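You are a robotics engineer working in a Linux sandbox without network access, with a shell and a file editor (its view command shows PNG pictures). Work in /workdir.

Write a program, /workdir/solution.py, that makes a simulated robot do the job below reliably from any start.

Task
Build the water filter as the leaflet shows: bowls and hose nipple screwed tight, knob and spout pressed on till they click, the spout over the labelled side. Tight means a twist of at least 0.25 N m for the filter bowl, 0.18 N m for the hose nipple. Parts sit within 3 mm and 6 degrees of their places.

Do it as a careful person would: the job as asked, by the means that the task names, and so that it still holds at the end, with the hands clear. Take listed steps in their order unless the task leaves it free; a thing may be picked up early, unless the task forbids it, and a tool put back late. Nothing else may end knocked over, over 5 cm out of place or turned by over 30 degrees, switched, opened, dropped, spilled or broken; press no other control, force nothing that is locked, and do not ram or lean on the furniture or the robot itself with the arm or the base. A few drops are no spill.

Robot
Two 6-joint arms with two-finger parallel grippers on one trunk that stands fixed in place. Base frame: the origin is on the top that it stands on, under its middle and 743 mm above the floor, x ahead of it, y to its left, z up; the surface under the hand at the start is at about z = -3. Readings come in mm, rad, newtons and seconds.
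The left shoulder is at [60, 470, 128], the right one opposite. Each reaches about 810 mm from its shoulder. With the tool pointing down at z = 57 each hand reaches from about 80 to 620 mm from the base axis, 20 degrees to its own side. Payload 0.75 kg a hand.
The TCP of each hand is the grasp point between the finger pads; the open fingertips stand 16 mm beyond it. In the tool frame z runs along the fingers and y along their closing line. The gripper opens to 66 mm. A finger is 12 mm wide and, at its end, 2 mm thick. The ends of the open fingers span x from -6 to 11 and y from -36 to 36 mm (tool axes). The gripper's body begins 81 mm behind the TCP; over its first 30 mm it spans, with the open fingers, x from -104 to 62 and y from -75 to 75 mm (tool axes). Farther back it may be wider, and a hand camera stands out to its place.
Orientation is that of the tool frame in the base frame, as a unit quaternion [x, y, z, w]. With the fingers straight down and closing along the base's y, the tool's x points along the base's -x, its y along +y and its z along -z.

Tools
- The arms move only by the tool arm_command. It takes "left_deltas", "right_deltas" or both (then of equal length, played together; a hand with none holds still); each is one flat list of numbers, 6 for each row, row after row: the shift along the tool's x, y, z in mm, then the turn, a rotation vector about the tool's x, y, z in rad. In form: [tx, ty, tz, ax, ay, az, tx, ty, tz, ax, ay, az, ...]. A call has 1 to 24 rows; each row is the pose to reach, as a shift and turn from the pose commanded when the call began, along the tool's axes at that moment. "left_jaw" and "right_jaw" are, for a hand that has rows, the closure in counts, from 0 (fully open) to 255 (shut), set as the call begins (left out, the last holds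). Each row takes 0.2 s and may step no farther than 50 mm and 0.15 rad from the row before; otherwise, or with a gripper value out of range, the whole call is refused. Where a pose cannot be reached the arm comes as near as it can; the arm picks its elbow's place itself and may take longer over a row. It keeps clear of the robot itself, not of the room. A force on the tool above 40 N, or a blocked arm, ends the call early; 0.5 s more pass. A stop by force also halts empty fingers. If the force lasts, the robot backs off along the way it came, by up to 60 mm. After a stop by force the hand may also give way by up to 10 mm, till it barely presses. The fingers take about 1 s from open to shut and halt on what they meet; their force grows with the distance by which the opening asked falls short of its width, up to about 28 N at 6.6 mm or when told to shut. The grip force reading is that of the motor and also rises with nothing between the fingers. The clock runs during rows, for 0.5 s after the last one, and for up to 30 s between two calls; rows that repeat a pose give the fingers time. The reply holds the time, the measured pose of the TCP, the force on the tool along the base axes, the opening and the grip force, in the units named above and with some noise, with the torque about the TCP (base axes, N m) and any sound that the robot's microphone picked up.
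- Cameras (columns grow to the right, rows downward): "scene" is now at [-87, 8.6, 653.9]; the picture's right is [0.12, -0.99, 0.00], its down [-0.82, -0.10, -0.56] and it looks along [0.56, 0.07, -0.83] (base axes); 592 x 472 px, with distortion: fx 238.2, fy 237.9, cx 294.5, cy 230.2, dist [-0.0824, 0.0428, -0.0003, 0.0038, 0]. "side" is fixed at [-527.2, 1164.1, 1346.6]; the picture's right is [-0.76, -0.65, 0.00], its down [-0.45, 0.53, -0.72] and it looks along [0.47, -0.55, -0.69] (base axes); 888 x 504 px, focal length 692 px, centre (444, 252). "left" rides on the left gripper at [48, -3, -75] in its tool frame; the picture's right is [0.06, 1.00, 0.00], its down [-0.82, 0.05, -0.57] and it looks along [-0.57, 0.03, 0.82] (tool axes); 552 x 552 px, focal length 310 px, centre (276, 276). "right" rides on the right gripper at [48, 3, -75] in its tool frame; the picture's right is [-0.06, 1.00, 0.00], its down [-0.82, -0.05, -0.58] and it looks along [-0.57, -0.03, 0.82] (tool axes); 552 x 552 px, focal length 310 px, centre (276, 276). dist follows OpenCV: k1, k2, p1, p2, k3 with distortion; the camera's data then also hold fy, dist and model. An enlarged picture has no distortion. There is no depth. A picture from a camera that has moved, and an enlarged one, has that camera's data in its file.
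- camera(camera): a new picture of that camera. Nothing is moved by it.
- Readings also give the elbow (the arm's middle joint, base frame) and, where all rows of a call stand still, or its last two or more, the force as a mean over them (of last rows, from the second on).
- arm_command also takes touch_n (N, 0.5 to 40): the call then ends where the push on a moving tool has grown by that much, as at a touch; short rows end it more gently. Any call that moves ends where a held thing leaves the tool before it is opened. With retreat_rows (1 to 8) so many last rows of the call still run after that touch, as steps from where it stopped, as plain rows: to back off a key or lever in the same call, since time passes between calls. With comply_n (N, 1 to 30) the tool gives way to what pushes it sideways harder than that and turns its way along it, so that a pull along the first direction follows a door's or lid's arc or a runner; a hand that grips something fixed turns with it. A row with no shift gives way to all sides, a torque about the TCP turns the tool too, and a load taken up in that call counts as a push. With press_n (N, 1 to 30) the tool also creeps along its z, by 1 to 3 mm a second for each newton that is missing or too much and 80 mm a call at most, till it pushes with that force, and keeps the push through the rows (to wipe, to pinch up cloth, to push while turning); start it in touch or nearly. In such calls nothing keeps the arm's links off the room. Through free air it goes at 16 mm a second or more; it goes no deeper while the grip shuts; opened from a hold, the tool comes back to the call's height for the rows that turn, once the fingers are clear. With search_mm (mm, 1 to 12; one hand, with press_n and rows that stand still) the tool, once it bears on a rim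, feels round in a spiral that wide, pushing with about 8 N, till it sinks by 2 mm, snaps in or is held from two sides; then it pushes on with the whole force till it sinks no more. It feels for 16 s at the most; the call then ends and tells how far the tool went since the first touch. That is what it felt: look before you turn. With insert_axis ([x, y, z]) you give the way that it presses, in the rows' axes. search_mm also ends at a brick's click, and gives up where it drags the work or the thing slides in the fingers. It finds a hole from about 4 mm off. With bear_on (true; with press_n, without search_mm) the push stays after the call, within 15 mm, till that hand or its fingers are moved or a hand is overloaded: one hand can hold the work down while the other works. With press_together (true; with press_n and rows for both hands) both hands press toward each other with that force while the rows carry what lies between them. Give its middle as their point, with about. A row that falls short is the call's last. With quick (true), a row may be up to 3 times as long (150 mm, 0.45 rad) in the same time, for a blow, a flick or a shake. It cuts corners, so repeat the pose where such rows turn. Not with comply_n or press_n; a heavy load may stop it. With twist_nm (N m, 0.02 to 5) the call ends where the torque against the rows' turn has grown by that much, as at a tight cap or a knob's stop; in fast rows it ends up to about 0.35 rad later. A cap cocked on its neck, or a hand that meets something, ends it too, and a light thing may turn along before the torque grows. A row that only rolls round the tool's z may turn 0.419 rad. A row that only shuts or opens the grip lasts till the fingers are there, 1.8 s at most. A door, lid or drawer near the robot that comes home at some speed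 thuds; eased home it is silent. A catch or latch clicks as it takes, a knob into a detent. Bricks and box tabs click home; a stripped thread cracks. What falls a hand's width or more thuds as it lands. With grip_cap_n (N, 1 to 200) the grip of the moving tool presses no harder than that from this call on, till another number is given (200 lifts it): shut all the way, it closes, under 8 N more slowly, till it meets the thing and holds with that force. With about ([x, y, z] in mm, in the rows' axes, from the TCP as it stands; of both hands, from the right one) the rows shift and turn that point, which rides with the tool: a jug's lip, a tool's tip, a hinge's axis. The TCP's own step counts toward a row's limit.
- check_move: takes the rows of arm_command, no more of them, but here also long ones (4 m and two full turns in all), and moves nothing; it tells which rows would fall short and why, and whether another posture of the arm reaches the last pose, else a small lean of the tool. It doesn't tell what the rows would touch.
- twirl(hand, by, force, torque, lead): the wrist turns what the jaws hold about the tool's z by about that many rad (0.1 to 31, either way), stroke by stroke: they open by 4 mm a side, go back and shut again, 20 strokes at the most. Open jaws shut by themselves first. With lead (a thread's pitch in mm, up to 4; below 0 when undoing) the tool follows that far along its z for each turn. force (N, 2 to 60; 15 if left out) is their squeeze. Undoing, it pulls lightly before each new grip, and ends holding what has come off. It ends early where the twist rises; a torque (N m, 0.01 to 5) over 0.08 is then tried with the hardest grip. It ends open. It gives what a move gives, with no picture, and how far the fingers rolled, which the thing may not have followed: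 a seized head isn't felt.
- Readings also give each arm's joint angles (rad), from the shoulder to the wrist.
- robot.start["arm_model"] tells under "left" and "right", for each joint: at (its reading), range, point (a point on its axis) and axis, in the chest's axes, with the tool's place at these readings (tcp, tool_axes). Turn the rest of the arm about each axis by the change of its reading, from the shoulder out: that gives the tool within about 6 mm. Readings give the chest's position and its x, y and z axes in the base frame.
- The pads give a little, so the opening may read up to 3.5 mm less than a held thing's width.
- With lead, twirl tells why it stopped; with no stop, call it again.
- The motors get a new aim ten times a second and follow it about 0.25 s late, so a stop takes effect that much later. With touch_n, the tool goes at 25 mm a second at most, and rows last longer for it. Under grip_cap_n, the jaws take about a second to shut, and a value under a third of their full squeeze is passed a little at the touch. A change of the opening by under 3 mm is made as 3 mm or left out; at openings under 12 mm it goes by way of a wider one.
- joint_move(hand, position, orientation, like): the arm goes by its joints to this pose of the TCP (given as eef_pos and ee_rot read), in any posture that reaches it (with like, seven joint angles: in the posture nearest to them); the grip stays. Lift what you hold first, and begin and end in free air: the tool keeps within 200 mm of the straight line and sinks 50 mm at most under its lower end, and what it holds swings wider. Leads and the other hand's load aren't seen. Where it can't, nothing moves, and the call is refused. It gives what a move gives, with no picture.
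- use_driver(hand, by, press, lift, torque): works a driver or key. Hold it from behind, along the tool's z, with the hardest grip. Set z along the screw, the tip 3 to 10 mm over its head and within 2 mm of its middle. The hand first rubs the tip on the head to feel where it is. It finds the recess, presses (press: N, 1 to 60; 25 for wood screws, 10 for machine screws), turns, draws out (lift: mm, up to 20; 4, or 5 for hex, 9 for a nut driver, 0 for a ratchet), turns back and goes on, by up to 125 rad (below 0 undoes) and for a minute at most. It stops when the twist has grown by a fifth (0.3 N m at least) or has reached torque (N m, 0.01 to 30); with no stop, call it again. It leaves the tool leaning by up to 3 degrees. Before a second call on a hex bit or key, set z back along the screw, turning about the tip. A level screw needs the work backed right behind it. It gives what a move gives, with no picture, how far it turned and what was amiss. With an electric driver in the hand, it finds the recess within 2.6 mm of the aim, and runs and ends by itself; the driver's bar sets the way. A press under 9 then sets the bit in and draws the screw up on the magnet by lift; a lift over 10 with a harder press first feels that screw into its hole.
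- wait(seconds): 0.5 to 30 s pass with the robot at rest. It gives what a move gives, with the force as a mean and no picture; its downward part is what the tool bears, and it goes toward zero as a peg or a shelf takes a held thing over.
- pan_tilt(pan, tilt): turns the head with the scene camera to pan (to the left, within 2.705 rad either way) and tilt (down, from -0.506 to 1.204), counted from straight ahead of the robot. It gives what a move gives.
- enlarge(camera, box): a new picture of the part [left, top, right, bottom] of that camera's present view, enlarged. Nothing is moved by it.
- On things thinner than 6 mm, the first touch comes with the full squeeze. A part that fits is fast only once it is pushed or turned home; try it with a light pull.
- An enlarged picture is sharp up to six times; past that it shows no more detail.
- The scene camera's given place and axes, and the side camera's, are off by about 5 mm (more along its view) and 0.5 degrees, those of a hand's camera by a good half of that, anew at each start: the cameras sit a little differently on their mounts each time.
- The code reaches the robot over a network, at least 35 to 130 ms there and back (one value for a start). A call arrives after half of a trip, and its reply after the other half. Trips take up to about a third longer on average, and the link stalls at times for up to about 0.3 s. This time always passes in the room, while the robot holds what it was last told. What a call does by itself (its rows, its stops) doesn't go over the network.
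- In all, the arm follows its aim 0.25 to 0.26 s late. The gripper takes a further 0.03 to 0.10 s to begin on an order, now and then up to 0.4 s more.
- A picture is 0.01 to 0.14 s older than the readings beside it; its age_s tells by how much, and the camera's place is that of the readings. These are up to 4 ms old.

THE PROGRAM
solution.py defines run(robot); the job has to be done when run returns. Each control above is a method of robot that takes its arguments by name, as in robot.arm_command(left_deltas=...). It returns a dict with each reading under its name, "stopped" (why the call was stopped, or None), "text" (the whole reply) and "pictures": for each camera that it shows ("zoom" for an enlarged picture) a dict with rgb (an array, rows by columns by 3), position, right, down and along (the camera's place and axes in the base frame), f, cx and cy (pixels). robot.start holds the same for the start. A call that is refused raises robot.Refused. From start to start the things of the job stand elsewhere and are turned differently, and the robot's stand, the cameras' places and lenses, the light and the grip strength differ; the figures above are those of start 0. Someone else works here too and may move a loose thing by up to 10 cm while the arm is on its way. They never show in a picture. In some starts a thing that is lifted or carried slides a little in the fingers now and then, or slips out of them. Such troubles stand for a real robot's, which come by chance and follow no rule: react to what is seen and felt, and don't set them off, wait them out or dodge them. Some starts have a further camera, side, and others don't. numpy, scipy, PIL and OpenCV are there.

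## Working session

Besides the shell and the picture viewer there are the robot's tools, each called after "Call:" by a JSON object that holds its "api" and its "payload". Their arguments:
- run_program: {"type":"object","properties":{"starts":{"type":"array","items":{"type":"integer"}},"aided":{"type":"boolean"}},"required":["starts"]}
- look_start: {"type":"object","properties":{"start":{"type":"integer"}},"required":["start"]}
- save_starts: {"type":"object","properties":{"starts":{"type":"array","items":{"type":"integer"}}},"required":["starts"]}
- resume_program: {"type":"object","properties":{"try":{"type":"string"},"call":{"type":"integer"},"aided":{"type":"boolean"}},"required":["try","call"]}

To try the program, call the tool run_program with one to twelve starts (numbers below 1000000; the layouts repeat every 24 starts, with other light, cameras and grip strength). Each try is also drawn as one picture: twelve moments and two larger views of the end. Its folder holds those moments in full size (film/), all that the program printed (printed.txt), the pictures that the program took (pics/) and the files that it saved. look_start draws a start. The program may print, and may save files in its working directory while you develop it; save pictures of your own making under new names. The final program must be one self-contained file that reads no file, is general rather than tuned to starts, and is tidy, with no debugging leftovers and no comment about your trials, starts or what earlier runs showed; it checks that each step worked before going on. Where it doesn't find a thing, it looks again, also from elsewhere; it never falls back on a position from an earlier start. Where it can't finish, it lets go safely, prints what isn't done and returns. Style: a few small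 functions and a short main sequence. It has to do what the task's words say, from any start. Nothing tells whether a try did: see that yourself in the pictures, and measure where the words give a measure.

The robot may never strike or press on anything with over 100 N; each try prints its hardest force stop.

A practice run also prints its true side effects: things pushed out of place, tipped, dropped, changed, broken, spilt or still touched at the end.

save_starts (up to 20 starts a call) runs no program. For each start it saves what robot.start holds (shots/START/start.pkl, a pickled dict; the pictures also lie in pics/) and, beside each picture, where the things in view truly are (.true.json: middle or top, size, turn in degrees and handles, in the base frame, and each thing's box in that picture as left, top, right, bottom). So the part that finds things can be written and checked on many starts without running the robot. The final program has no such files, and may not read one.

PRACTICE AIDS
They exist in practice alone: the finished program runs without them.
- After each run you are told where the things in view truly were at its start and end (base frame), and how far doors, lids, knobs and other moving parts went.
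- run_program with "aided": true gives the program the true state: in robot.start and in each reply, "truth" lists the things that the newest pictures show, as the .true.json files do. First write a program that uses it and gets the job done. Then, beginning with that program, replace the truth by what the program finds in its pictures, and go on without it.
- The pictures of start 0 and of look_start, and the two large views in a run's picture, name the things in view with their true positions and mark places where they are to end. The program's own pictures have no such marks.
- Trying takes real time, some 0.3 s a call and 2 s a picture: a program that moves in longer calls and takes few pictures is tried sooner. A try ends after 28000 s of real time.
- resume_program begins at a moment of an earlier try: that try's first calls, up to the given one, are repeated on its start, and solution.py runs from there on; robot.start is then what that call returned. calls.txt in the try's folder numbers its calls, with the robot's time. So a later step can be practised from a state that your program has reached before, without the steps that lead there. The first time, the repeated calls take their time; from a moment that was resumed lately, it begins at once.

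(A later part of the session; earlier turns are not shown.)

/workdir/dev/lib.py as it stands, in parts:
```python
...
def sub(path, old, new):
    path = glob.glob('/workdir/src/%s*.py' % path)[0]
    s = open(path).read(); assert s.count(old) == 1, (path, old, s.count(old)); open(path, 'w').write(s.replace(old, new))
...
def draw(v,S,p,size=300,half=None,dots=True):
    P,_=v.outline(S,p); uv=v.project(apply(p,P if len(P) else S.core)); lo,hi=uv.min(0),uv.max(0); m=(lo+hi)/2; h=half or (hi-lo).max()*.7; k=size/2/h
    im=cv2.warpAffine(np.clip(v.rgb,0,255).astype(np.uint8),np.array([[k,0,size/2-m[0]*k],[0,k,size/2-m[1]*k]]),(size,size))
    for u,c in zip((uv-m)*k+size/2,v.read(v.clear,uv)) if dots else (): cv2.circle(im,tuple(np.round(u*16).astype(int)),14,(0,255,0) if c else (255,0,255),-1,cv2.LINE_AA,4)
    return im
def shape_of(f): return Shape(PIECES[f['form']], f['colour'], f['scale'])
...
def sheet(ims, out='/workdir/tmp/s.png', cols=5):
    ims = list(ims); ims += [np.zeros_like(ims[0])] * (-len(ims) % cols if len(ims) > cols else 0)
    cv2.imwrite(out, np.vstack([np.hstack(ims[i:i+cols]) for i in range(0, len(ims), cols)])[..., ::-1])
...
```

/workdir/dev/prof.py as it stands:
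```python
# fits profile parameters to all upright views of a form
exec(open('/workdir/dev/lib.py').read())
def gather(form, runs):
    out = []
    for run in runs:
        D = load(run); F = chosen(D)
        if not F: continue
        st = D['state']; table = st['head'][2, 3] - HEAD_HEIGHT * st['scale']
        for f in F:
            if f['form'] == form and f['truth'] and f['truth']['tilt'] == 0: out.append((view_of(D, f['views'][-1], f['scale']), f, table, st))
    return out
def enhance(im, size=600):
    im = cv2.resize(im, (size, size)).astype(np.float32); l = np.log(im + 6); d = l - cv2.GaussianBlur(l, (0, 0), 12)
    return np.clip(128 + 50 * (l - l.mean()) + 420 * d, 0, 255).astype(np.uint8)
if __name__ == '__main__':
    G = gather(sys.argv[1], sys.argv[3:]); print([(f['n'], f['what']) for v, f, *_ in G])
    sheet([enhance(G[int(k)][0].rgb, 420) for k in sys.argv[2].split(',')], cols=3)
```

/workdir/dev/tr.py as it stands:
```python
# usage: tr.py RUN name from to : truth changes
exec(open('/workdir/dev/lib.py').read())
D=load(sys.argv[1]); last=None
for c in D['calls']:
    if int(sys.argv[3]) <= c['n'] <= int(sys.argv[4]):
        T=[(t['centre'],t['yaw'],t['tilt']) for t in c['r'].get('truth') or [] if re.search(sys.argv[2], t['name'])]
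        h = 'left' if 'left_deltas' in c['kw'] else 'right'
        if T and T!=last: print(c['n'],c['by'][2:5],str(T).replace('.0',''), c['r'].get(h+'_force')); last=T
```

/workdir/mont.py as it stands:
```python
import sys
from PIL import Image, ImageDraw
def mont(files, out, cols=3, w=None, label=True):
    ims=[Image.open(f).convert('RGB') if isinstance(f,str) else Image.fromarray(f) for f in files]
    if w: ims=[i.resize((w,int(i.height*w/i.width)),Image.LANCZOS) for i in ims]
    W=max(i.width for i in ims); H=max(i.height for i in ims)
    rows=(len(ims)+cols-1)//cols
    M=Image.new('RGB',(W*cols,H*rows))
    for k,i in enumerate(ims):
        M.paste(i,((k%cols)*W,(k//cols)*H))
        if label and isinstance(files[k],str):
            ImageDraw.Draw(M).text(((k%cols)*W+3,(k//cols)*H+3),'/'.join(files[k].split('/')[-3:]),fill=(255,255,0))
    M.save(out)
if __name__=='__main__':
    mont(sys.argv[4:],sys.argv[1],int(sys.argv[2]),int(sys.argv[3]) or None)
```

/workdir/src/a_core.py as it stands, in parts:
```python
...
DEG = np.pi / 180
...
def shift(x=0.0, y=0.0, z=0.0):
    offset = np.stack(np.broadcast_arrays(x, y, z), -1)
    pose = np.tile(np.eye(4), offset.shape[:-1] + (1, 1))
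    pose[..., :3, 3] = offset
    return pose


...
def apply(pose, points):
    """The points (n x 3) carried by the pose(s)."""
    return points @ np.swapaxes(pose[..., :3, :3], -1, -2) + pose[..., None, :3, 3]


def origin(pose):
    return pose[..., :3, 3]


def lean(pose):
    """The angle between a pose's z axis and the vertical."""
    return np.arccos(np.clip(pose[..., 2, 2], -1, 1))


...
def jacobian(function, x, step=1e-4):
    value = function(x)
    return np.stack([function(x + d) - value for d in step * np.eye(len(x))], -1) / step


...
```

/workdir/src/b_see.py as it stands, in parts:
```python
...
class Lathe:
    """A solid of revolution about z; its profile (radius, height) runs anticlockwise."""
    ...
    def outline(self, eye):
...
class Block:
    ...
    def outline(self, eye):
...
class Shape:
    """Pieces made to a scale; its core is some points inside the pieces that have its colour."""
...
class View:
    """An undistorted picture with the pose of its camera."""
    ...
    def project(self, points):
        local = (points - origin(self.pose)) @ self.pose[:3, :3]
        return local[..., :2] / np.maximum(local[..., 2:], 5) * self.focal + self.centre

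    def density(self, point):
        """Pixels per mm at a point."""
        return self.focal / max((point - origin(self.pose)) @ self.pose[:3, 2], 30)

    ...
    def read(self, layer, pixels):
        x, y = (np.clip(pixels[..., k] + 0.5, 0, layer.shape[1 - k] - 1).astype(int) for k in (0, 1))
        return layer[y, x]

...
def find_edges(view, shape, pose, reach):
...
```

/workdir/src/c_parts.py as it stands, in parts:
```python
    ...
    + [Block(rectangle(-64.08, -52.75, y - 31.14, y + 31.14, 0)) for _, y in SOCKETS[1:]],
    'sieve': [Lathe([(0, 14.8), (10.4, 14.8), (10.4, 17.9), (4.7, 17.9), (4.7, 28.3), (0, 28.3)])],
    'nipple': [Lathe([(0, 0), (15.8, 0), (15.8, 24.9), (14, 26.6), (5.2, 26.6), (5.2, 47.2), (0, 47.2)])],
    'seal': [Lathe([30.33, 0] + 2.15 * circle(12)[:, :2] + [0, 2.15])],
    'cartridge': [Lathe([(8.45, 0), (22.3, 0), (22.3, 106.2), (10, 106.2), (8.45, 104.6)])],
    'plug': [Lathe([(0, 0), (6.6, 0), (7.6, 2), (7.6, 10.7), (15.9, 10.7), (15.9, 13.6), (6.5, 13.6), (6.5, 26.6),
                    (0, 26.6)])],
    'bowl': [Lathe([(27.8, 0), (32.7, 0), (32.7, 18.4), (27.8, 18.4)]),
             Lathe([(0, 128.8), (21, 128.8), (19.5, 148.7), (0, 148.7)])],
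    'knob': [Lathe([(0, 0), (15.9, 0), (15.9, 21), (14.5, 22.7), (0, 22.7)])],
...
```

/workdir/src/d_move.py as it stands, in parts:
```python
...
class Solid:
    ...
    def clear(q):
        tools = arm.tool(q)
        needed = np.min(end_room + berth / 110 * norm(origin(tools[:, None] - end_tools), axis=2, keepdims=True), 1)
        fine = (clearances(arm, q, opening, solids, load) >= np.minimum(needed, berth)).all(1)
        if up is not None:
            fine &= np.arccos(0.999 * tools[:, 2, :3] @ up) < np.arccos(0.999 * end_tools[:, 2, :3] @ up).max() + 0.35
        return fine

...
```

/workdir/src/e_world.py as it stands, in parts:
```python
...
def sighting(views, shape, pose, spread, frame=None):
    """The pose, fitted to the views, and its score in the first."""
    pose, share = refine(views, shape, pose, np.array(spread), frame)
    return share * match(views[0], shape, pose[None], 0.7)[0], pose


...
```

View /workdir/tmp/s.png

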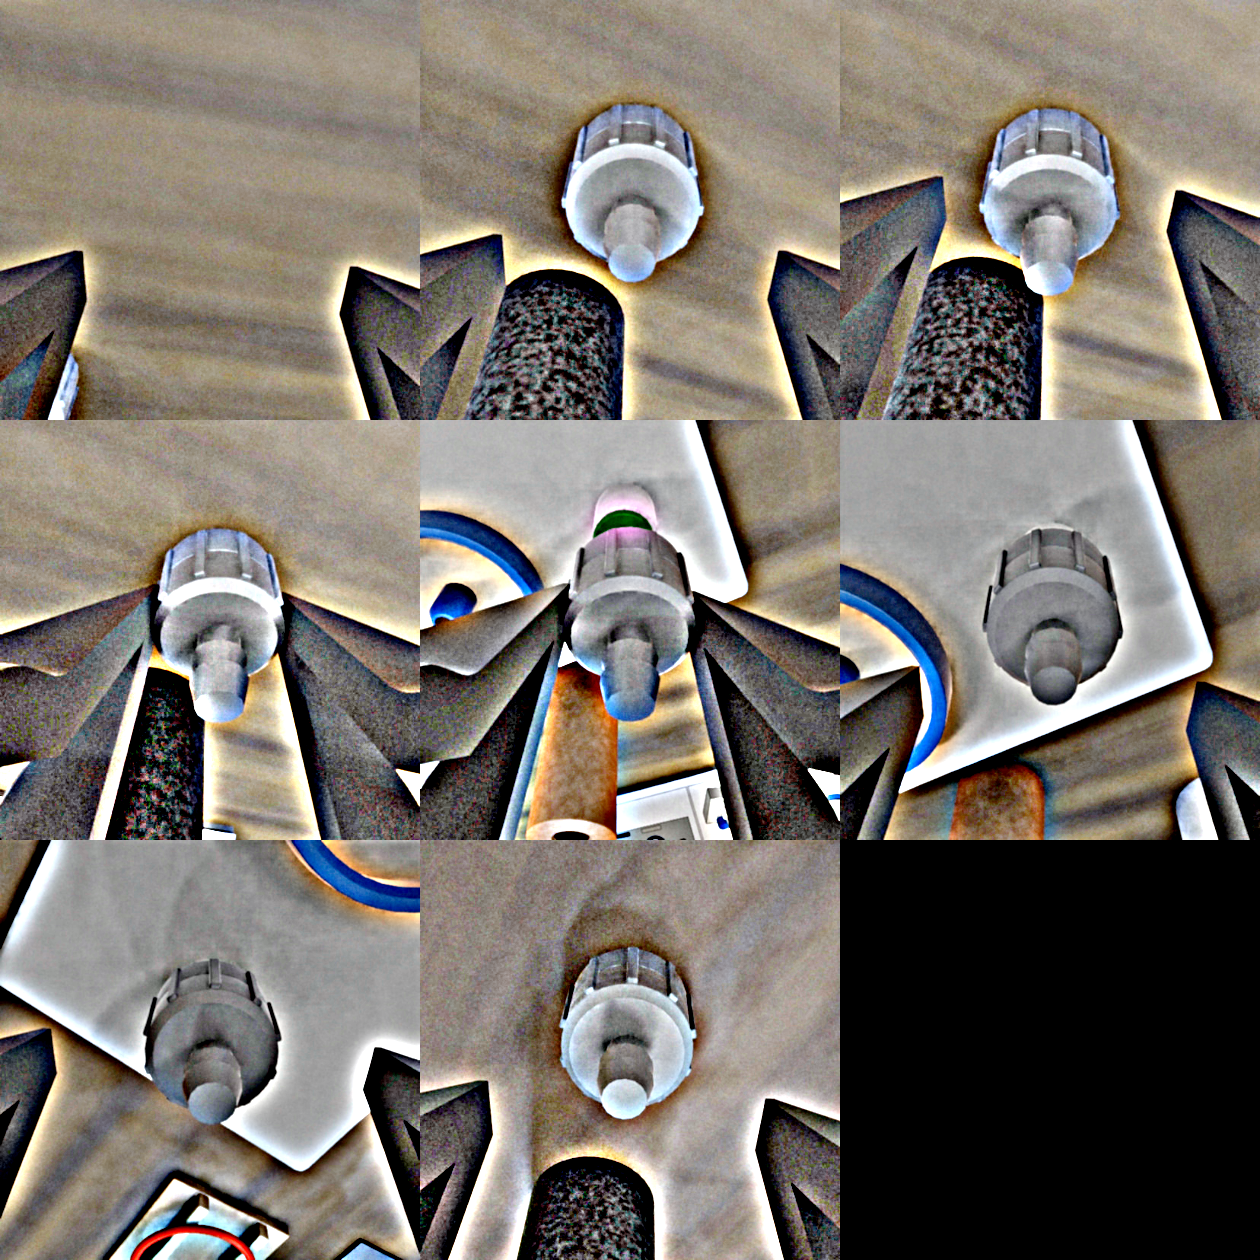

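```bash
cd /workdir && cat > dev/fitprof.py <<'EOF'
__name__ = 'x'
exec(open('/workdir/dev/prof.py').read())
from scipy.spatial import cKDTree
P = {
 'nipple': (lambda p: [Lathe([(0,0),(p[0],0),(p[0],p[1]),(p[2],p[3]),(p[4],p[3]),(p[4],p[5]),(p[6],p[7]),(0,p[7])])], [15.2,24,13,26.6,5.4,40,4.3,47.2]),
 'sieve': (lambda p: [Lathe([(0,p[0]),(p[1],p[0]),(p[1],p[2]),(p[3],p[2]),(p[3],p[4]),(0,p[4])])], [14.8,10.4,17.9,4.7,28.3]),
 'plug': (lambda p: [Lathe([(0,0),(6.6,0),(p[0],2),(p[0],p[1]),(p[2],p[1]),(p[2],p[3]),(p[4],p[3]),(p[4],p[5]),(0,p[5])])], [7.6,10.7,15.9,13.6,6.5,26.6]),
 'cartridge': (lambda p: [Lathe([(8.45,0),(p[0],0),(p[0],p[1]),(p[2],p[1]),(8.45,p[1]-1.6)])], [22.3,106.2,10]),
 'bowl': (lambda p: [Lathe([(p[0],0),(p[1],0),(p[1],p[2]),(p[0],p[2])]), Lathe([(0,p[3]),(p[4],p[3]),(p[5],p[6]),(0,p[6])])], [27.8,32.7,18.4,128.8,21,19.5,148.7]),
 'knob': (lambda p: [Lathe([(0,0),(p[0],0),(p[0],p[1]),(p[2],p[3]),(0,p[3])])], [15.9,21,14.5,22.7]),
}
form = sys.argv[1]; make, p = P[form]; p0 = p = np.array(p, float)
G = [g for g in gather(form, sys.argv[2:]) if g[1].get('score', 0) > .2 and g[1]['what'] == 'take' and abs(g[1]['pose'][2,3] - g[2]) < 2]
poses = [shift(*origin(f['pose'])[:2], t) for v,f,t,st in G]
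for it, reach in enumerate((1.2, 1, .8, .6, .5, .5)):
    A = []; b = []; sc = []
    for k,(v,f,t,st) in enumerate(G):
        S = Shape(make(p), f['colour'], f['scale'])
        s, poses[k] = sighting([v], S, poses[k], [2,2,.01,1e-4,1e-4,0]); sc.append(s)
        E = find_edges(v, S, poses[k], reach)
        def res(x):
            pose = shift(*x[-3:]) @ poses[k]
            pts, ac = v.outline(Shape(make(p + x[:-3]), '', f['scale']), pose); uv = v.project(apply(pose, pts))
            j = cKDTree(pts).query(E.points)[1]
            return ((uv[j] - E.pixels) * E.across).sum(1) / E.density
        v.blockers = []
        x0 = np.zeros(len(p) + 3); r = res(x0); J = jacobian(res, x0, 1e-3); ok = abs(J).max(1) < 5; r, J = r[ok], J[ok]
        w = 1 / np.sqrt(1 + (r / .25) ** 2) / .25
        row = np.zeros((len(r) + 1, len(p) + 3 * len(G))); row[:-1, :len(p)] = J[:, :-3] * w[:, None]; row[:-1, len(p) + 3*k:len(p) + 3*k + 3] = J[:, -3:] * w[:, None]; row[-1, len(p) + 3*k + 2] = 30
        A.append(row); b.append(np.r_[-r * w, 0])
    A.append(np.eye(len(p), len(p) + 3 * len(G)) * 2); b.append((p0 - p) * 2)
    d = np.linalg.lstsq(np.vstack(A), np.concatenate(b), rcond=None)[0]; p = p + d[:len(p)]
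    print(it, len(G), p, 'score %.2f' % np.mean(sc))
for S, name in ((lambda f: shape_of(f), 'old'), (lambda f: Shape(make(p), f['colour'], f['scale']), 'new')):
    out = [sighting([v], S(f), poses[k], [2,2,3,.03,.03,0]) for k,(v,f,t,st) in enumerate(G)]
    print(name, 'free z', np.array([(o[1] - q)[2,3] for o,q in zip(out,poses)]).round(1), 'score %.2f' % np.mean([o[0] for o in out]))
sheet([draw(v, Shape(make(p), '', f['scale']), poses[k], 330) for k,(v,f,t,st) in enumerate(G)][::max(len(G)//4,1)][:4], cols=4)
EOF
for f in sieve plug cartridge bowl nipple; do echo $f; python3 dev/fitprof.py $f 018_start0 018_start25 018_start29 018_start34 | tail -4; done
```

```text
sieve
4 10 [14.71 10.27 17.93  4.39 28.42] score 0.63
5 10 [14.71 10.27 17.94  4.38 28.42] score 0.63
old free z [-1.3 -1.3 -1.6 -2.1 -1.2 -2.2 -3.  -2.2 -0.9 -0.8] score 0.61
new free z [ 0.1 -0.  -0.3 -0.8  0.2 -0.4 -0.6 -0.6  0.6  1. ] score 0.63
plug
4 22 [ 7.6  10.51 15.91 13.69  6.67 26.44] score 0.71
5 22 [ 7.6  10.51 15.91 13.69  6.69 26.42] score 0.71
old free z [-0.1  1.2 -0.3  1.7  1.3 -0.2  0.2 -0.5 -0.6 -0.7 -0.7  0.3  0.6  0.4  0.8  0.9  0.6  0.5 -0.1 -0.5 -0.4 -0.2] score 0.69
new free z [ 0.1  1.  -0.2  1.4  1.  -0.3 -0.  -0.5 -0.8 -0.8 -0.8  0.2  0.4  0.2  0.7  0.8  0.4  0.3 -0.2 -0.9 -0.5 -0.7] score 0.72
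cartridge
4 17 [ 22.19 106.19   9.64] score 0.84
5 17 [ 22.2  106.19   9.64] score 0.84
old free z [-0.5 -0.9 -0.6 -1.  -1.1 -0.8 -0.5 -0.7 -0.3 -0.2 -0.4 -0.  -0.6 -0.6 -0.4 -0.4 -0.3] score 0.84
new free z [ 0.  -0.5 -0.2 -0.5 -0.7 -0.5  0.1 -0.3  0.   0.4  0.   0.3 -0.1 -0.2 -0.   0.   0. ] score 0.84
bowl
4 9 [ 28.    32.75  18.72 128.48  20.98  19.18 148.24] score 0.42
5 9 [ 28.01  32.77  18.64 128.51  20.97  19.11 148.23] score 0.42
old free z [ 0.7  0.2  0.9 -2.1 -2.3 -1.3 -1.4 -0.7 -0.4] score 0.46
new free z [ 0.1 -0.8 -0.1 -0.9 -1.2 -0.4 -0.2  0.1  0.2] score 0.47
nipple
4 11 [15.83 22.53 13.78 26.78  5.55 39.73  4.85 46.99] score 0.40
5 11 [15.85 22.39 13.75 26.77  5.55 39.79  4.86 46.97] score 0.40
old free z [ 0.7  0.3 -1.7 -0.2 -0.2  0.5  0.3 -3.2  0.5  0.4 -1.9] score 0.40
new free z [ 3.1  1.6 -0.1  1.6  1.2  3.4  3.6  0.   1.8  2.8  0.4] score 0.41
```

View /workdir/tmp/s.png

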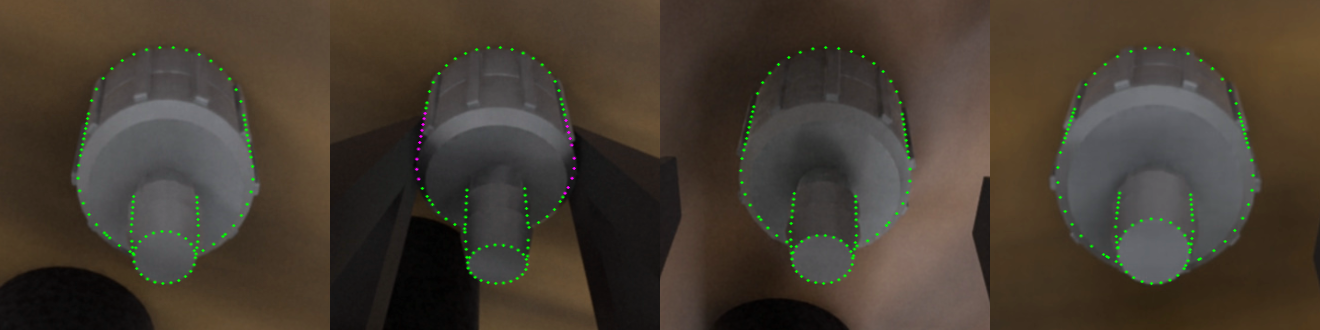

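```bash
cd /workdir && cat > /tmp/e.py <<'EOF'
exec(open('/workdir/dev/lib.py').read())
sub('c_', "[(0, 14.8), (10.4, 14.8), (10.4, 17.9), (4.7, 17.9), (4.7, 28.3), (0, 28.3)]", "[(0, 14.7), (10.25, 14.7), (10.25, 17.9), (4.4, 17.9), (4.4, 28.4), (0, 28.4)]")
sub('c_', "[(0, 0), (15.8, 0), (15.8, 24.9), (14, 26.6), (5.2, 26.6), (5.2, 47.2), (0, 47.2)]", "[(0, 0), (16, 0), (16, 22.4), (13.8, 26.8), (5.6, 26.8), (5.6, 39.8), (4.9, 47), (0, 47)]")
sub('c_', "(22.3, 0), (22.3, 106.2), (10, 106.2)", "(22.2, 0), (22.2, 106.2), (9.65, 106.2)")
sub('c_', "(7.6, 10.7), (15.9, 10.7), (15.9, 13.6), (6.5, 13.6), (6.5, 26.6),\n                    (0, 26.6)", "(7.6, 10.5), (15.9, 10.5), (15.9, 13.7), (6.7, 13.7), (6.7, 26.4),\n                    (0, 26.4)")
sub('c_', "[(27.8, 0), (32.7, 0), (32.7, 18.4), (27.8, 18.4)]", "[(28, 0), (32.8, 0), (32.8, 18.6), (28, 18.6)]")
sub('c_', "[(0, 128.8), (21, 128.8), (19.5, 148.7), (0, 148.7)]", "[(0, 128.5), (21, 128.5), (19.1, 148.3), (0, 148.3)]")
EOF
python3 /tmp/e.py; cat > dev/t_half.py <<'EOF'
__name__ = 'x'
exec(open('/workdir/dev/prof.py').read())
def shrunk(v, k):
    w = View(dict(f=v.focal / k, cx=(v.centre[0] + .5) / k, cy=(v.centre[1] + .5) / k, rgb=cv2.resize(v.rgb, None, fx=1/k, fy=1/k, interpolation=cv2.INTER_AREA)), v.pose)
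    w.clear &= (cv2.resize(v.clear.astype(np.float32), None, fx=1/k, fy=1/k, interpolation=cv2.INTER_AREA) > .9); w.blockers = v.blockers
    return w if k > 1 else v
for form in 'sieve nipple seal plug cartridge bowl'.split():
    G = [g for g in gather(form, ['018_start0', '018_start25', '018_start29', '018_start34']) if g[1].get('score', 0) > .2 and g[1]['what'] == 'take'][:12]
    for k in (1, 1.5, 2):
        S = lambda f: shape_of(f)
        out = [sighting([shrunk(v, k)], S(f), f['pose'], [2,2,3,.03,.03,0]) for v,f,t,st in G]
        dz = [(o[1] - g[1]['pose'])[2,3] for o,g in zip(out,G)]; tl = [lean(o[1]) / DEG for o in out]
        bad = [sighting([shrunk(v, k)], S(f), shift(7, 5) @ f['pose'], [.5,.5,.5,.01,.01,0])[0] for v,f,t,st in G]
        print(form, k, 'score %.2f min %.2f; wrong max %.2f; dz %.1f +- %.1f tilt %.1f' % (np.mean([o[0] for o in out]), min(o[0] for o in out), max(bad), np.mean(dz), np.std(dz), np.mean(tl)), 'density %.1f' % np.mean([g[0].density(origin(g[1]['pose'])) / k for g in G]))
EOF
python3 dev/t_half.py
```

```text
sieve 1 score 0.63 min 0.41; wrong max 0.00; dz 0.4 +- 0.6 tilt 0.7 density 6.8
sieve 1.5 score 0.65 min 0.45; wrong max 0.00; dz 0.4 +- 0.4 tilt 0.5 density 4.6
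sieve 2 score 0.67 min 0.46; wrong max 0.00; dz 0.5 +- 0.4 tilt 0.6 density 3.4
nipple 1 score 0.45 min 0.36; wrong max 0.03; dz 0.5 +- 1.4 tilt 0.9 density 4.9
nipple 1.5 score 0.44 min 0.38; wrong max 0.03; dz 0.6 +- 1.6 tilt 1.0 density 3.3
nipple 2 score 0.44 min 0.34; wrong max 0.03; dz 0.6 +- 1.6 tilt 1.0 density 2.5
seal 1 score 0.78 min 0.62; wrong max 0.09; dz -0.1 +- 0.4 tilt 0.3 density 5.5
seal 1.5 score 0.79 min 0.62; wrong max 0.07; dz -0.2 +- 0.4 tilt 0.3 density 3.6
seal 2 score 0.77 min 0.61; wrong max 0.07; dz -0.2 +- 0.4 tilt 0.4 density 2.7
plug 1 score 0.70 min 0.55; wrong max 0.02; dz 0.2 +- 0.5 tilt 0.4 density 6.2
plug 1.5 score 0.72 min 0.56; wrong max 0.02; dz 0.2 +- 0.6 tilt 0.4 density 4.1
plug 2 score 0.72 min 0.58; wrong max 0.02; dz 0.2 +- 0.6 tilt 0.4 density 3.1
cartridge 1 score 0.85 min 0.71; wrong max 0.01; dz 0.3 +- 0.3 tilt 0.2 density 2.7
cartridge 1.5 score 0.85 min 0.74; wrong max 0.00; dz 0.3 +- 0.3 tilt 0.2 density 1.8
cartridge 2 score 0.86 min 0.76; wrong max 0.01; dz 0.3 +- 0.3 tilt 0.2 density 1.4
bowl 1 score 0.47 min 0.25; wrong max 0.07; dz -0.1 +- 0.8 tilt 0.4 density 2.2
bowl 1.5 score 0.48 min 0.23; wrong max 0.09; dz 0.1 +- 0.8 tilt 0.5 density 1.4
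bowl 2 score 0.48 min 0.20; wrong max 0.13; dz 0.2 +- 0.8 tilt 0.5 density 1.1
```

```bash
cd /workdir && for r in 0 25 29 34; do echo == $r; ./lg 018_start$r | awk '/STEP 1 /{f=1} /STEP 2 /{f=0} f' | grep -E "lowered|try_to_fit|rolled|see screw|TROUBLE" | head -9 | cut -c1-140; done; python3 dev/tr.py 018_start29 "nipple|head" 86 125 | cut -c1-150
```

```text
== 0
[79 149s] TROUBLE the nipple is not where it should be ['examine', 'take', 'move', 'try_to_fit', 'fit', 'run']
[108 187s] lowered [-0.6 0.7 0.4] F [-3.5, 3.3, 8.2]
[113 191s] see try_to_fit nipple l score 0.40 0.40 moved [-0.2 1.2 2.4] tilt [-2.1 -0.3] head [-0.6 185.3 19.4] gap 50.0
[126 221s] rolled 5.69 z 45.4 F [2.8, -2.0, 2.6] M [-0.23, 0.2, 0.17] 29.5
[134 234s] rolled 5.69 z 42.8 F [-0.1, -0.3, 2.7] M [-0.46, -0.04, 0.15] 29.5
[142 248s] rolled 5.69 z 40.9 F [1.3, 0.2, 0.6] M [-0.32, -0.15, 0.12] 29.5
[147 256s] NEWS ['roll', 'screw', 'try_to_fit', 'fit'] stopped in row 6 (left hand): the torque grew by the amount asked;
[147 256s] rolled 1.52 z 40.5 F [-5.0, -3.1, 0.9] M [0.13, 0.06, -0.31] 27.5
[154 263s] NEWS ['roll', 'screw', 'try_to_fit', 'fit'] stopped in row 3 (left hand): the torque grew by the amount asked;
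== 25
[94 175s] lowered [0.7 0.4 -0. ] F [1.0, 2.3, 7.3]
[99 180s] see try_to_fit nipple l score 0.40 0.39 moved [0.8 0.2 0.4] tilt [-0.9 0.1] head [0.5 184.3 17.4] gap 48.4
[109 207s] rolled 5.69 z 44.5 F [0.6, 0.8, 5.0] M [0.08, -0.03, 0.15] 28.5
[119 223s] rolled 5.69 z 40.2 F [1.9, -2.8, 5.9] M [-0.27, 0.08, 0.14] 28.9
[127 238s] rolled 5.69 z 39.5 F [0.1, -2.2, 4.0] M [-0.25, 0.05, 0.19] 28.9
[136 250s] NEWS ['roll', 'screw', 'try_to_fit', 'fit'] stopped in row 6 (left hand): the torque grew by the amount asked;
[136 250s] rolled 1.54 z 35.8 F [-4.5, -1.9, 0.4] M [0.32, 0.08, -0.4] 24.6
[146 261s] NEWS ['roll', 'screw', 'try_to_fit', 'fit'] stopped in row 5 (left hand): the torque grew by the amount asked;
[146 261s] rolled 0.33 z 38.3 F [-0.1, 0.1, -0.3] M [0.12, 0.12, -0.32] 28.9
== 29
[96 170s] lowered [-0.6 0.6 1.7] F [0.4, 0.4, 14.4]
[101 174s] see try_to_fit nipple l score 0.39 0.41 moved [-1.9 0.9 5.2] tilt [0.3 -1. ] head [-2.3 185.1 22.7] gap 46.7
[101 174s] TROUBLE the nipple is not in its place ['try_to_fit', 'fit', 'run', '<module>', '_run_code', '_run_module_as_main']
[124 204s] lowered [0.2 -1.1 5. ] F [-2.9, 0.3, 13.7]
[129 208s] lowered [0.9 -1.2 5.3] F [-1.3, 0.1, 11.5]
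[134 212s] lowered [0.5 -1.2 5.4] F [-2.7, 1.4, 15.0]
[139 216s] lowered [0.6 -0.4 5.5] F [-1.3, 0.7, 11.9]
[146 221s] lowered [1.4 -0.5 5.7] F [-4.1, 1.6, 12.2]
[147 222s] TROUBLE the nipple does not go in ['put', 'move', 'try_to_fit', 'fit', 'run', '<module>']
== 34
[108 195s] lowered [0.2 -0.4 0.6] F [1.1, -0.4, 3.4]
[113 200s] see try_to_fit nipple l score 0.43 0.43 moved [-1.4 0.5 5.2] tilt [-0.4 -0.3] head [-1.7 184.5 22.3] gap 49.2
[113 200s] TROUBLE the nipple is not in its place ['try_to_fit', 'fit', 'run', '<module>', '_run_code', '_run_module_as_main']
[137 231s] lowered [1.6 -1.1 4.4] F [0.4, -0.8, 12.1]
[147 239s] lowered [1.6 -0.9 5.7] F [0.0, 0.5, 7.3]
[154 245s] lowered [2.2 -1.6 5. ] F [-0.7, 0.5, 13.4]
[161 250s] lowered [2.2 -2.2 4.8] F [0.4, 0.4, 15.8]
[167 255s] lowered [0.9 -0.5 5.8] F [0.0, 0.1, 10.8]
[168 256s] TROUBLE the nipple does not go in ['put', 'move', 'try_to_fit', 'fit', 'run', '<module>']
86 ['close_ups', 'examine', 'take'] [([354, 501, 18], -66, 0)] None
87 ['glide', 'take', 'move'] [([355, 501, 52], -66, 0)] [-0.6, -0.5, -5.9]
88 ['travel', 'go', 'put'] [([265, 322, 97], -81, 0)] [0.7, 1.5, -0.2]
90 ['glide', 'line_up', 'put'] [([266, 323, 76], -81, 0)] [0.2, -0.9, 4.1]
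91 ['nudge', 'settle', 'line_up'] [([264, 323, 76], -80, 0)] [4.4, -3.5, -1.2]
92 ['nudge', 'settle', 'line_up'] [([265, 324, 77], -80, 1)] [2.0, 0.3, -4.1]
93 ['nudge', 'settle', 'line_up'] [([265, 322, 77], -80, 0)] [-4.5, 4.4, -2.0]
94 ['nudge', 'lower', 'insert'] [([264, 323, 73], -80, 0)] [1.3, 0.1, 3.8]
95 ['nudge', 'lower', 'insert'] [([264, 323, 71], -80, 3)] [0.5, -0.8, 3.4]
96 ['nudge', 'lower', 'insert'] [([264, 323, 70], -79, 0)] [0.4, 0.4, 14.4]
119 ['glide', 'take', 'move'] [([264, 321, 95], -79, 1)] [-0.5, 0.6, -5.4]
120 ['travel', 'go', 'put'] [([267, 319, 94], -79, 2)] [-2.4, 0.9, 0.5]
122 ['glide', 'line_up', 'put'] [([264, 323, 78], -79, 1)] [-1.0, -1.1, 3.7]
123 ['nudge', 'lower', 'insert'] [([264, 323, 75], -79, 1)] [0.7, -1.4, 5.1]
124 ['nudge', 'lower', 'insert'] [([264, 323, 74], -80, 1)] [-2.9, 0.3, 13.7]
125 ['glide', 'put', 'move'] [([265, 323, 86], -79, 1)] [-1.0, -1.8, -5.7]
```

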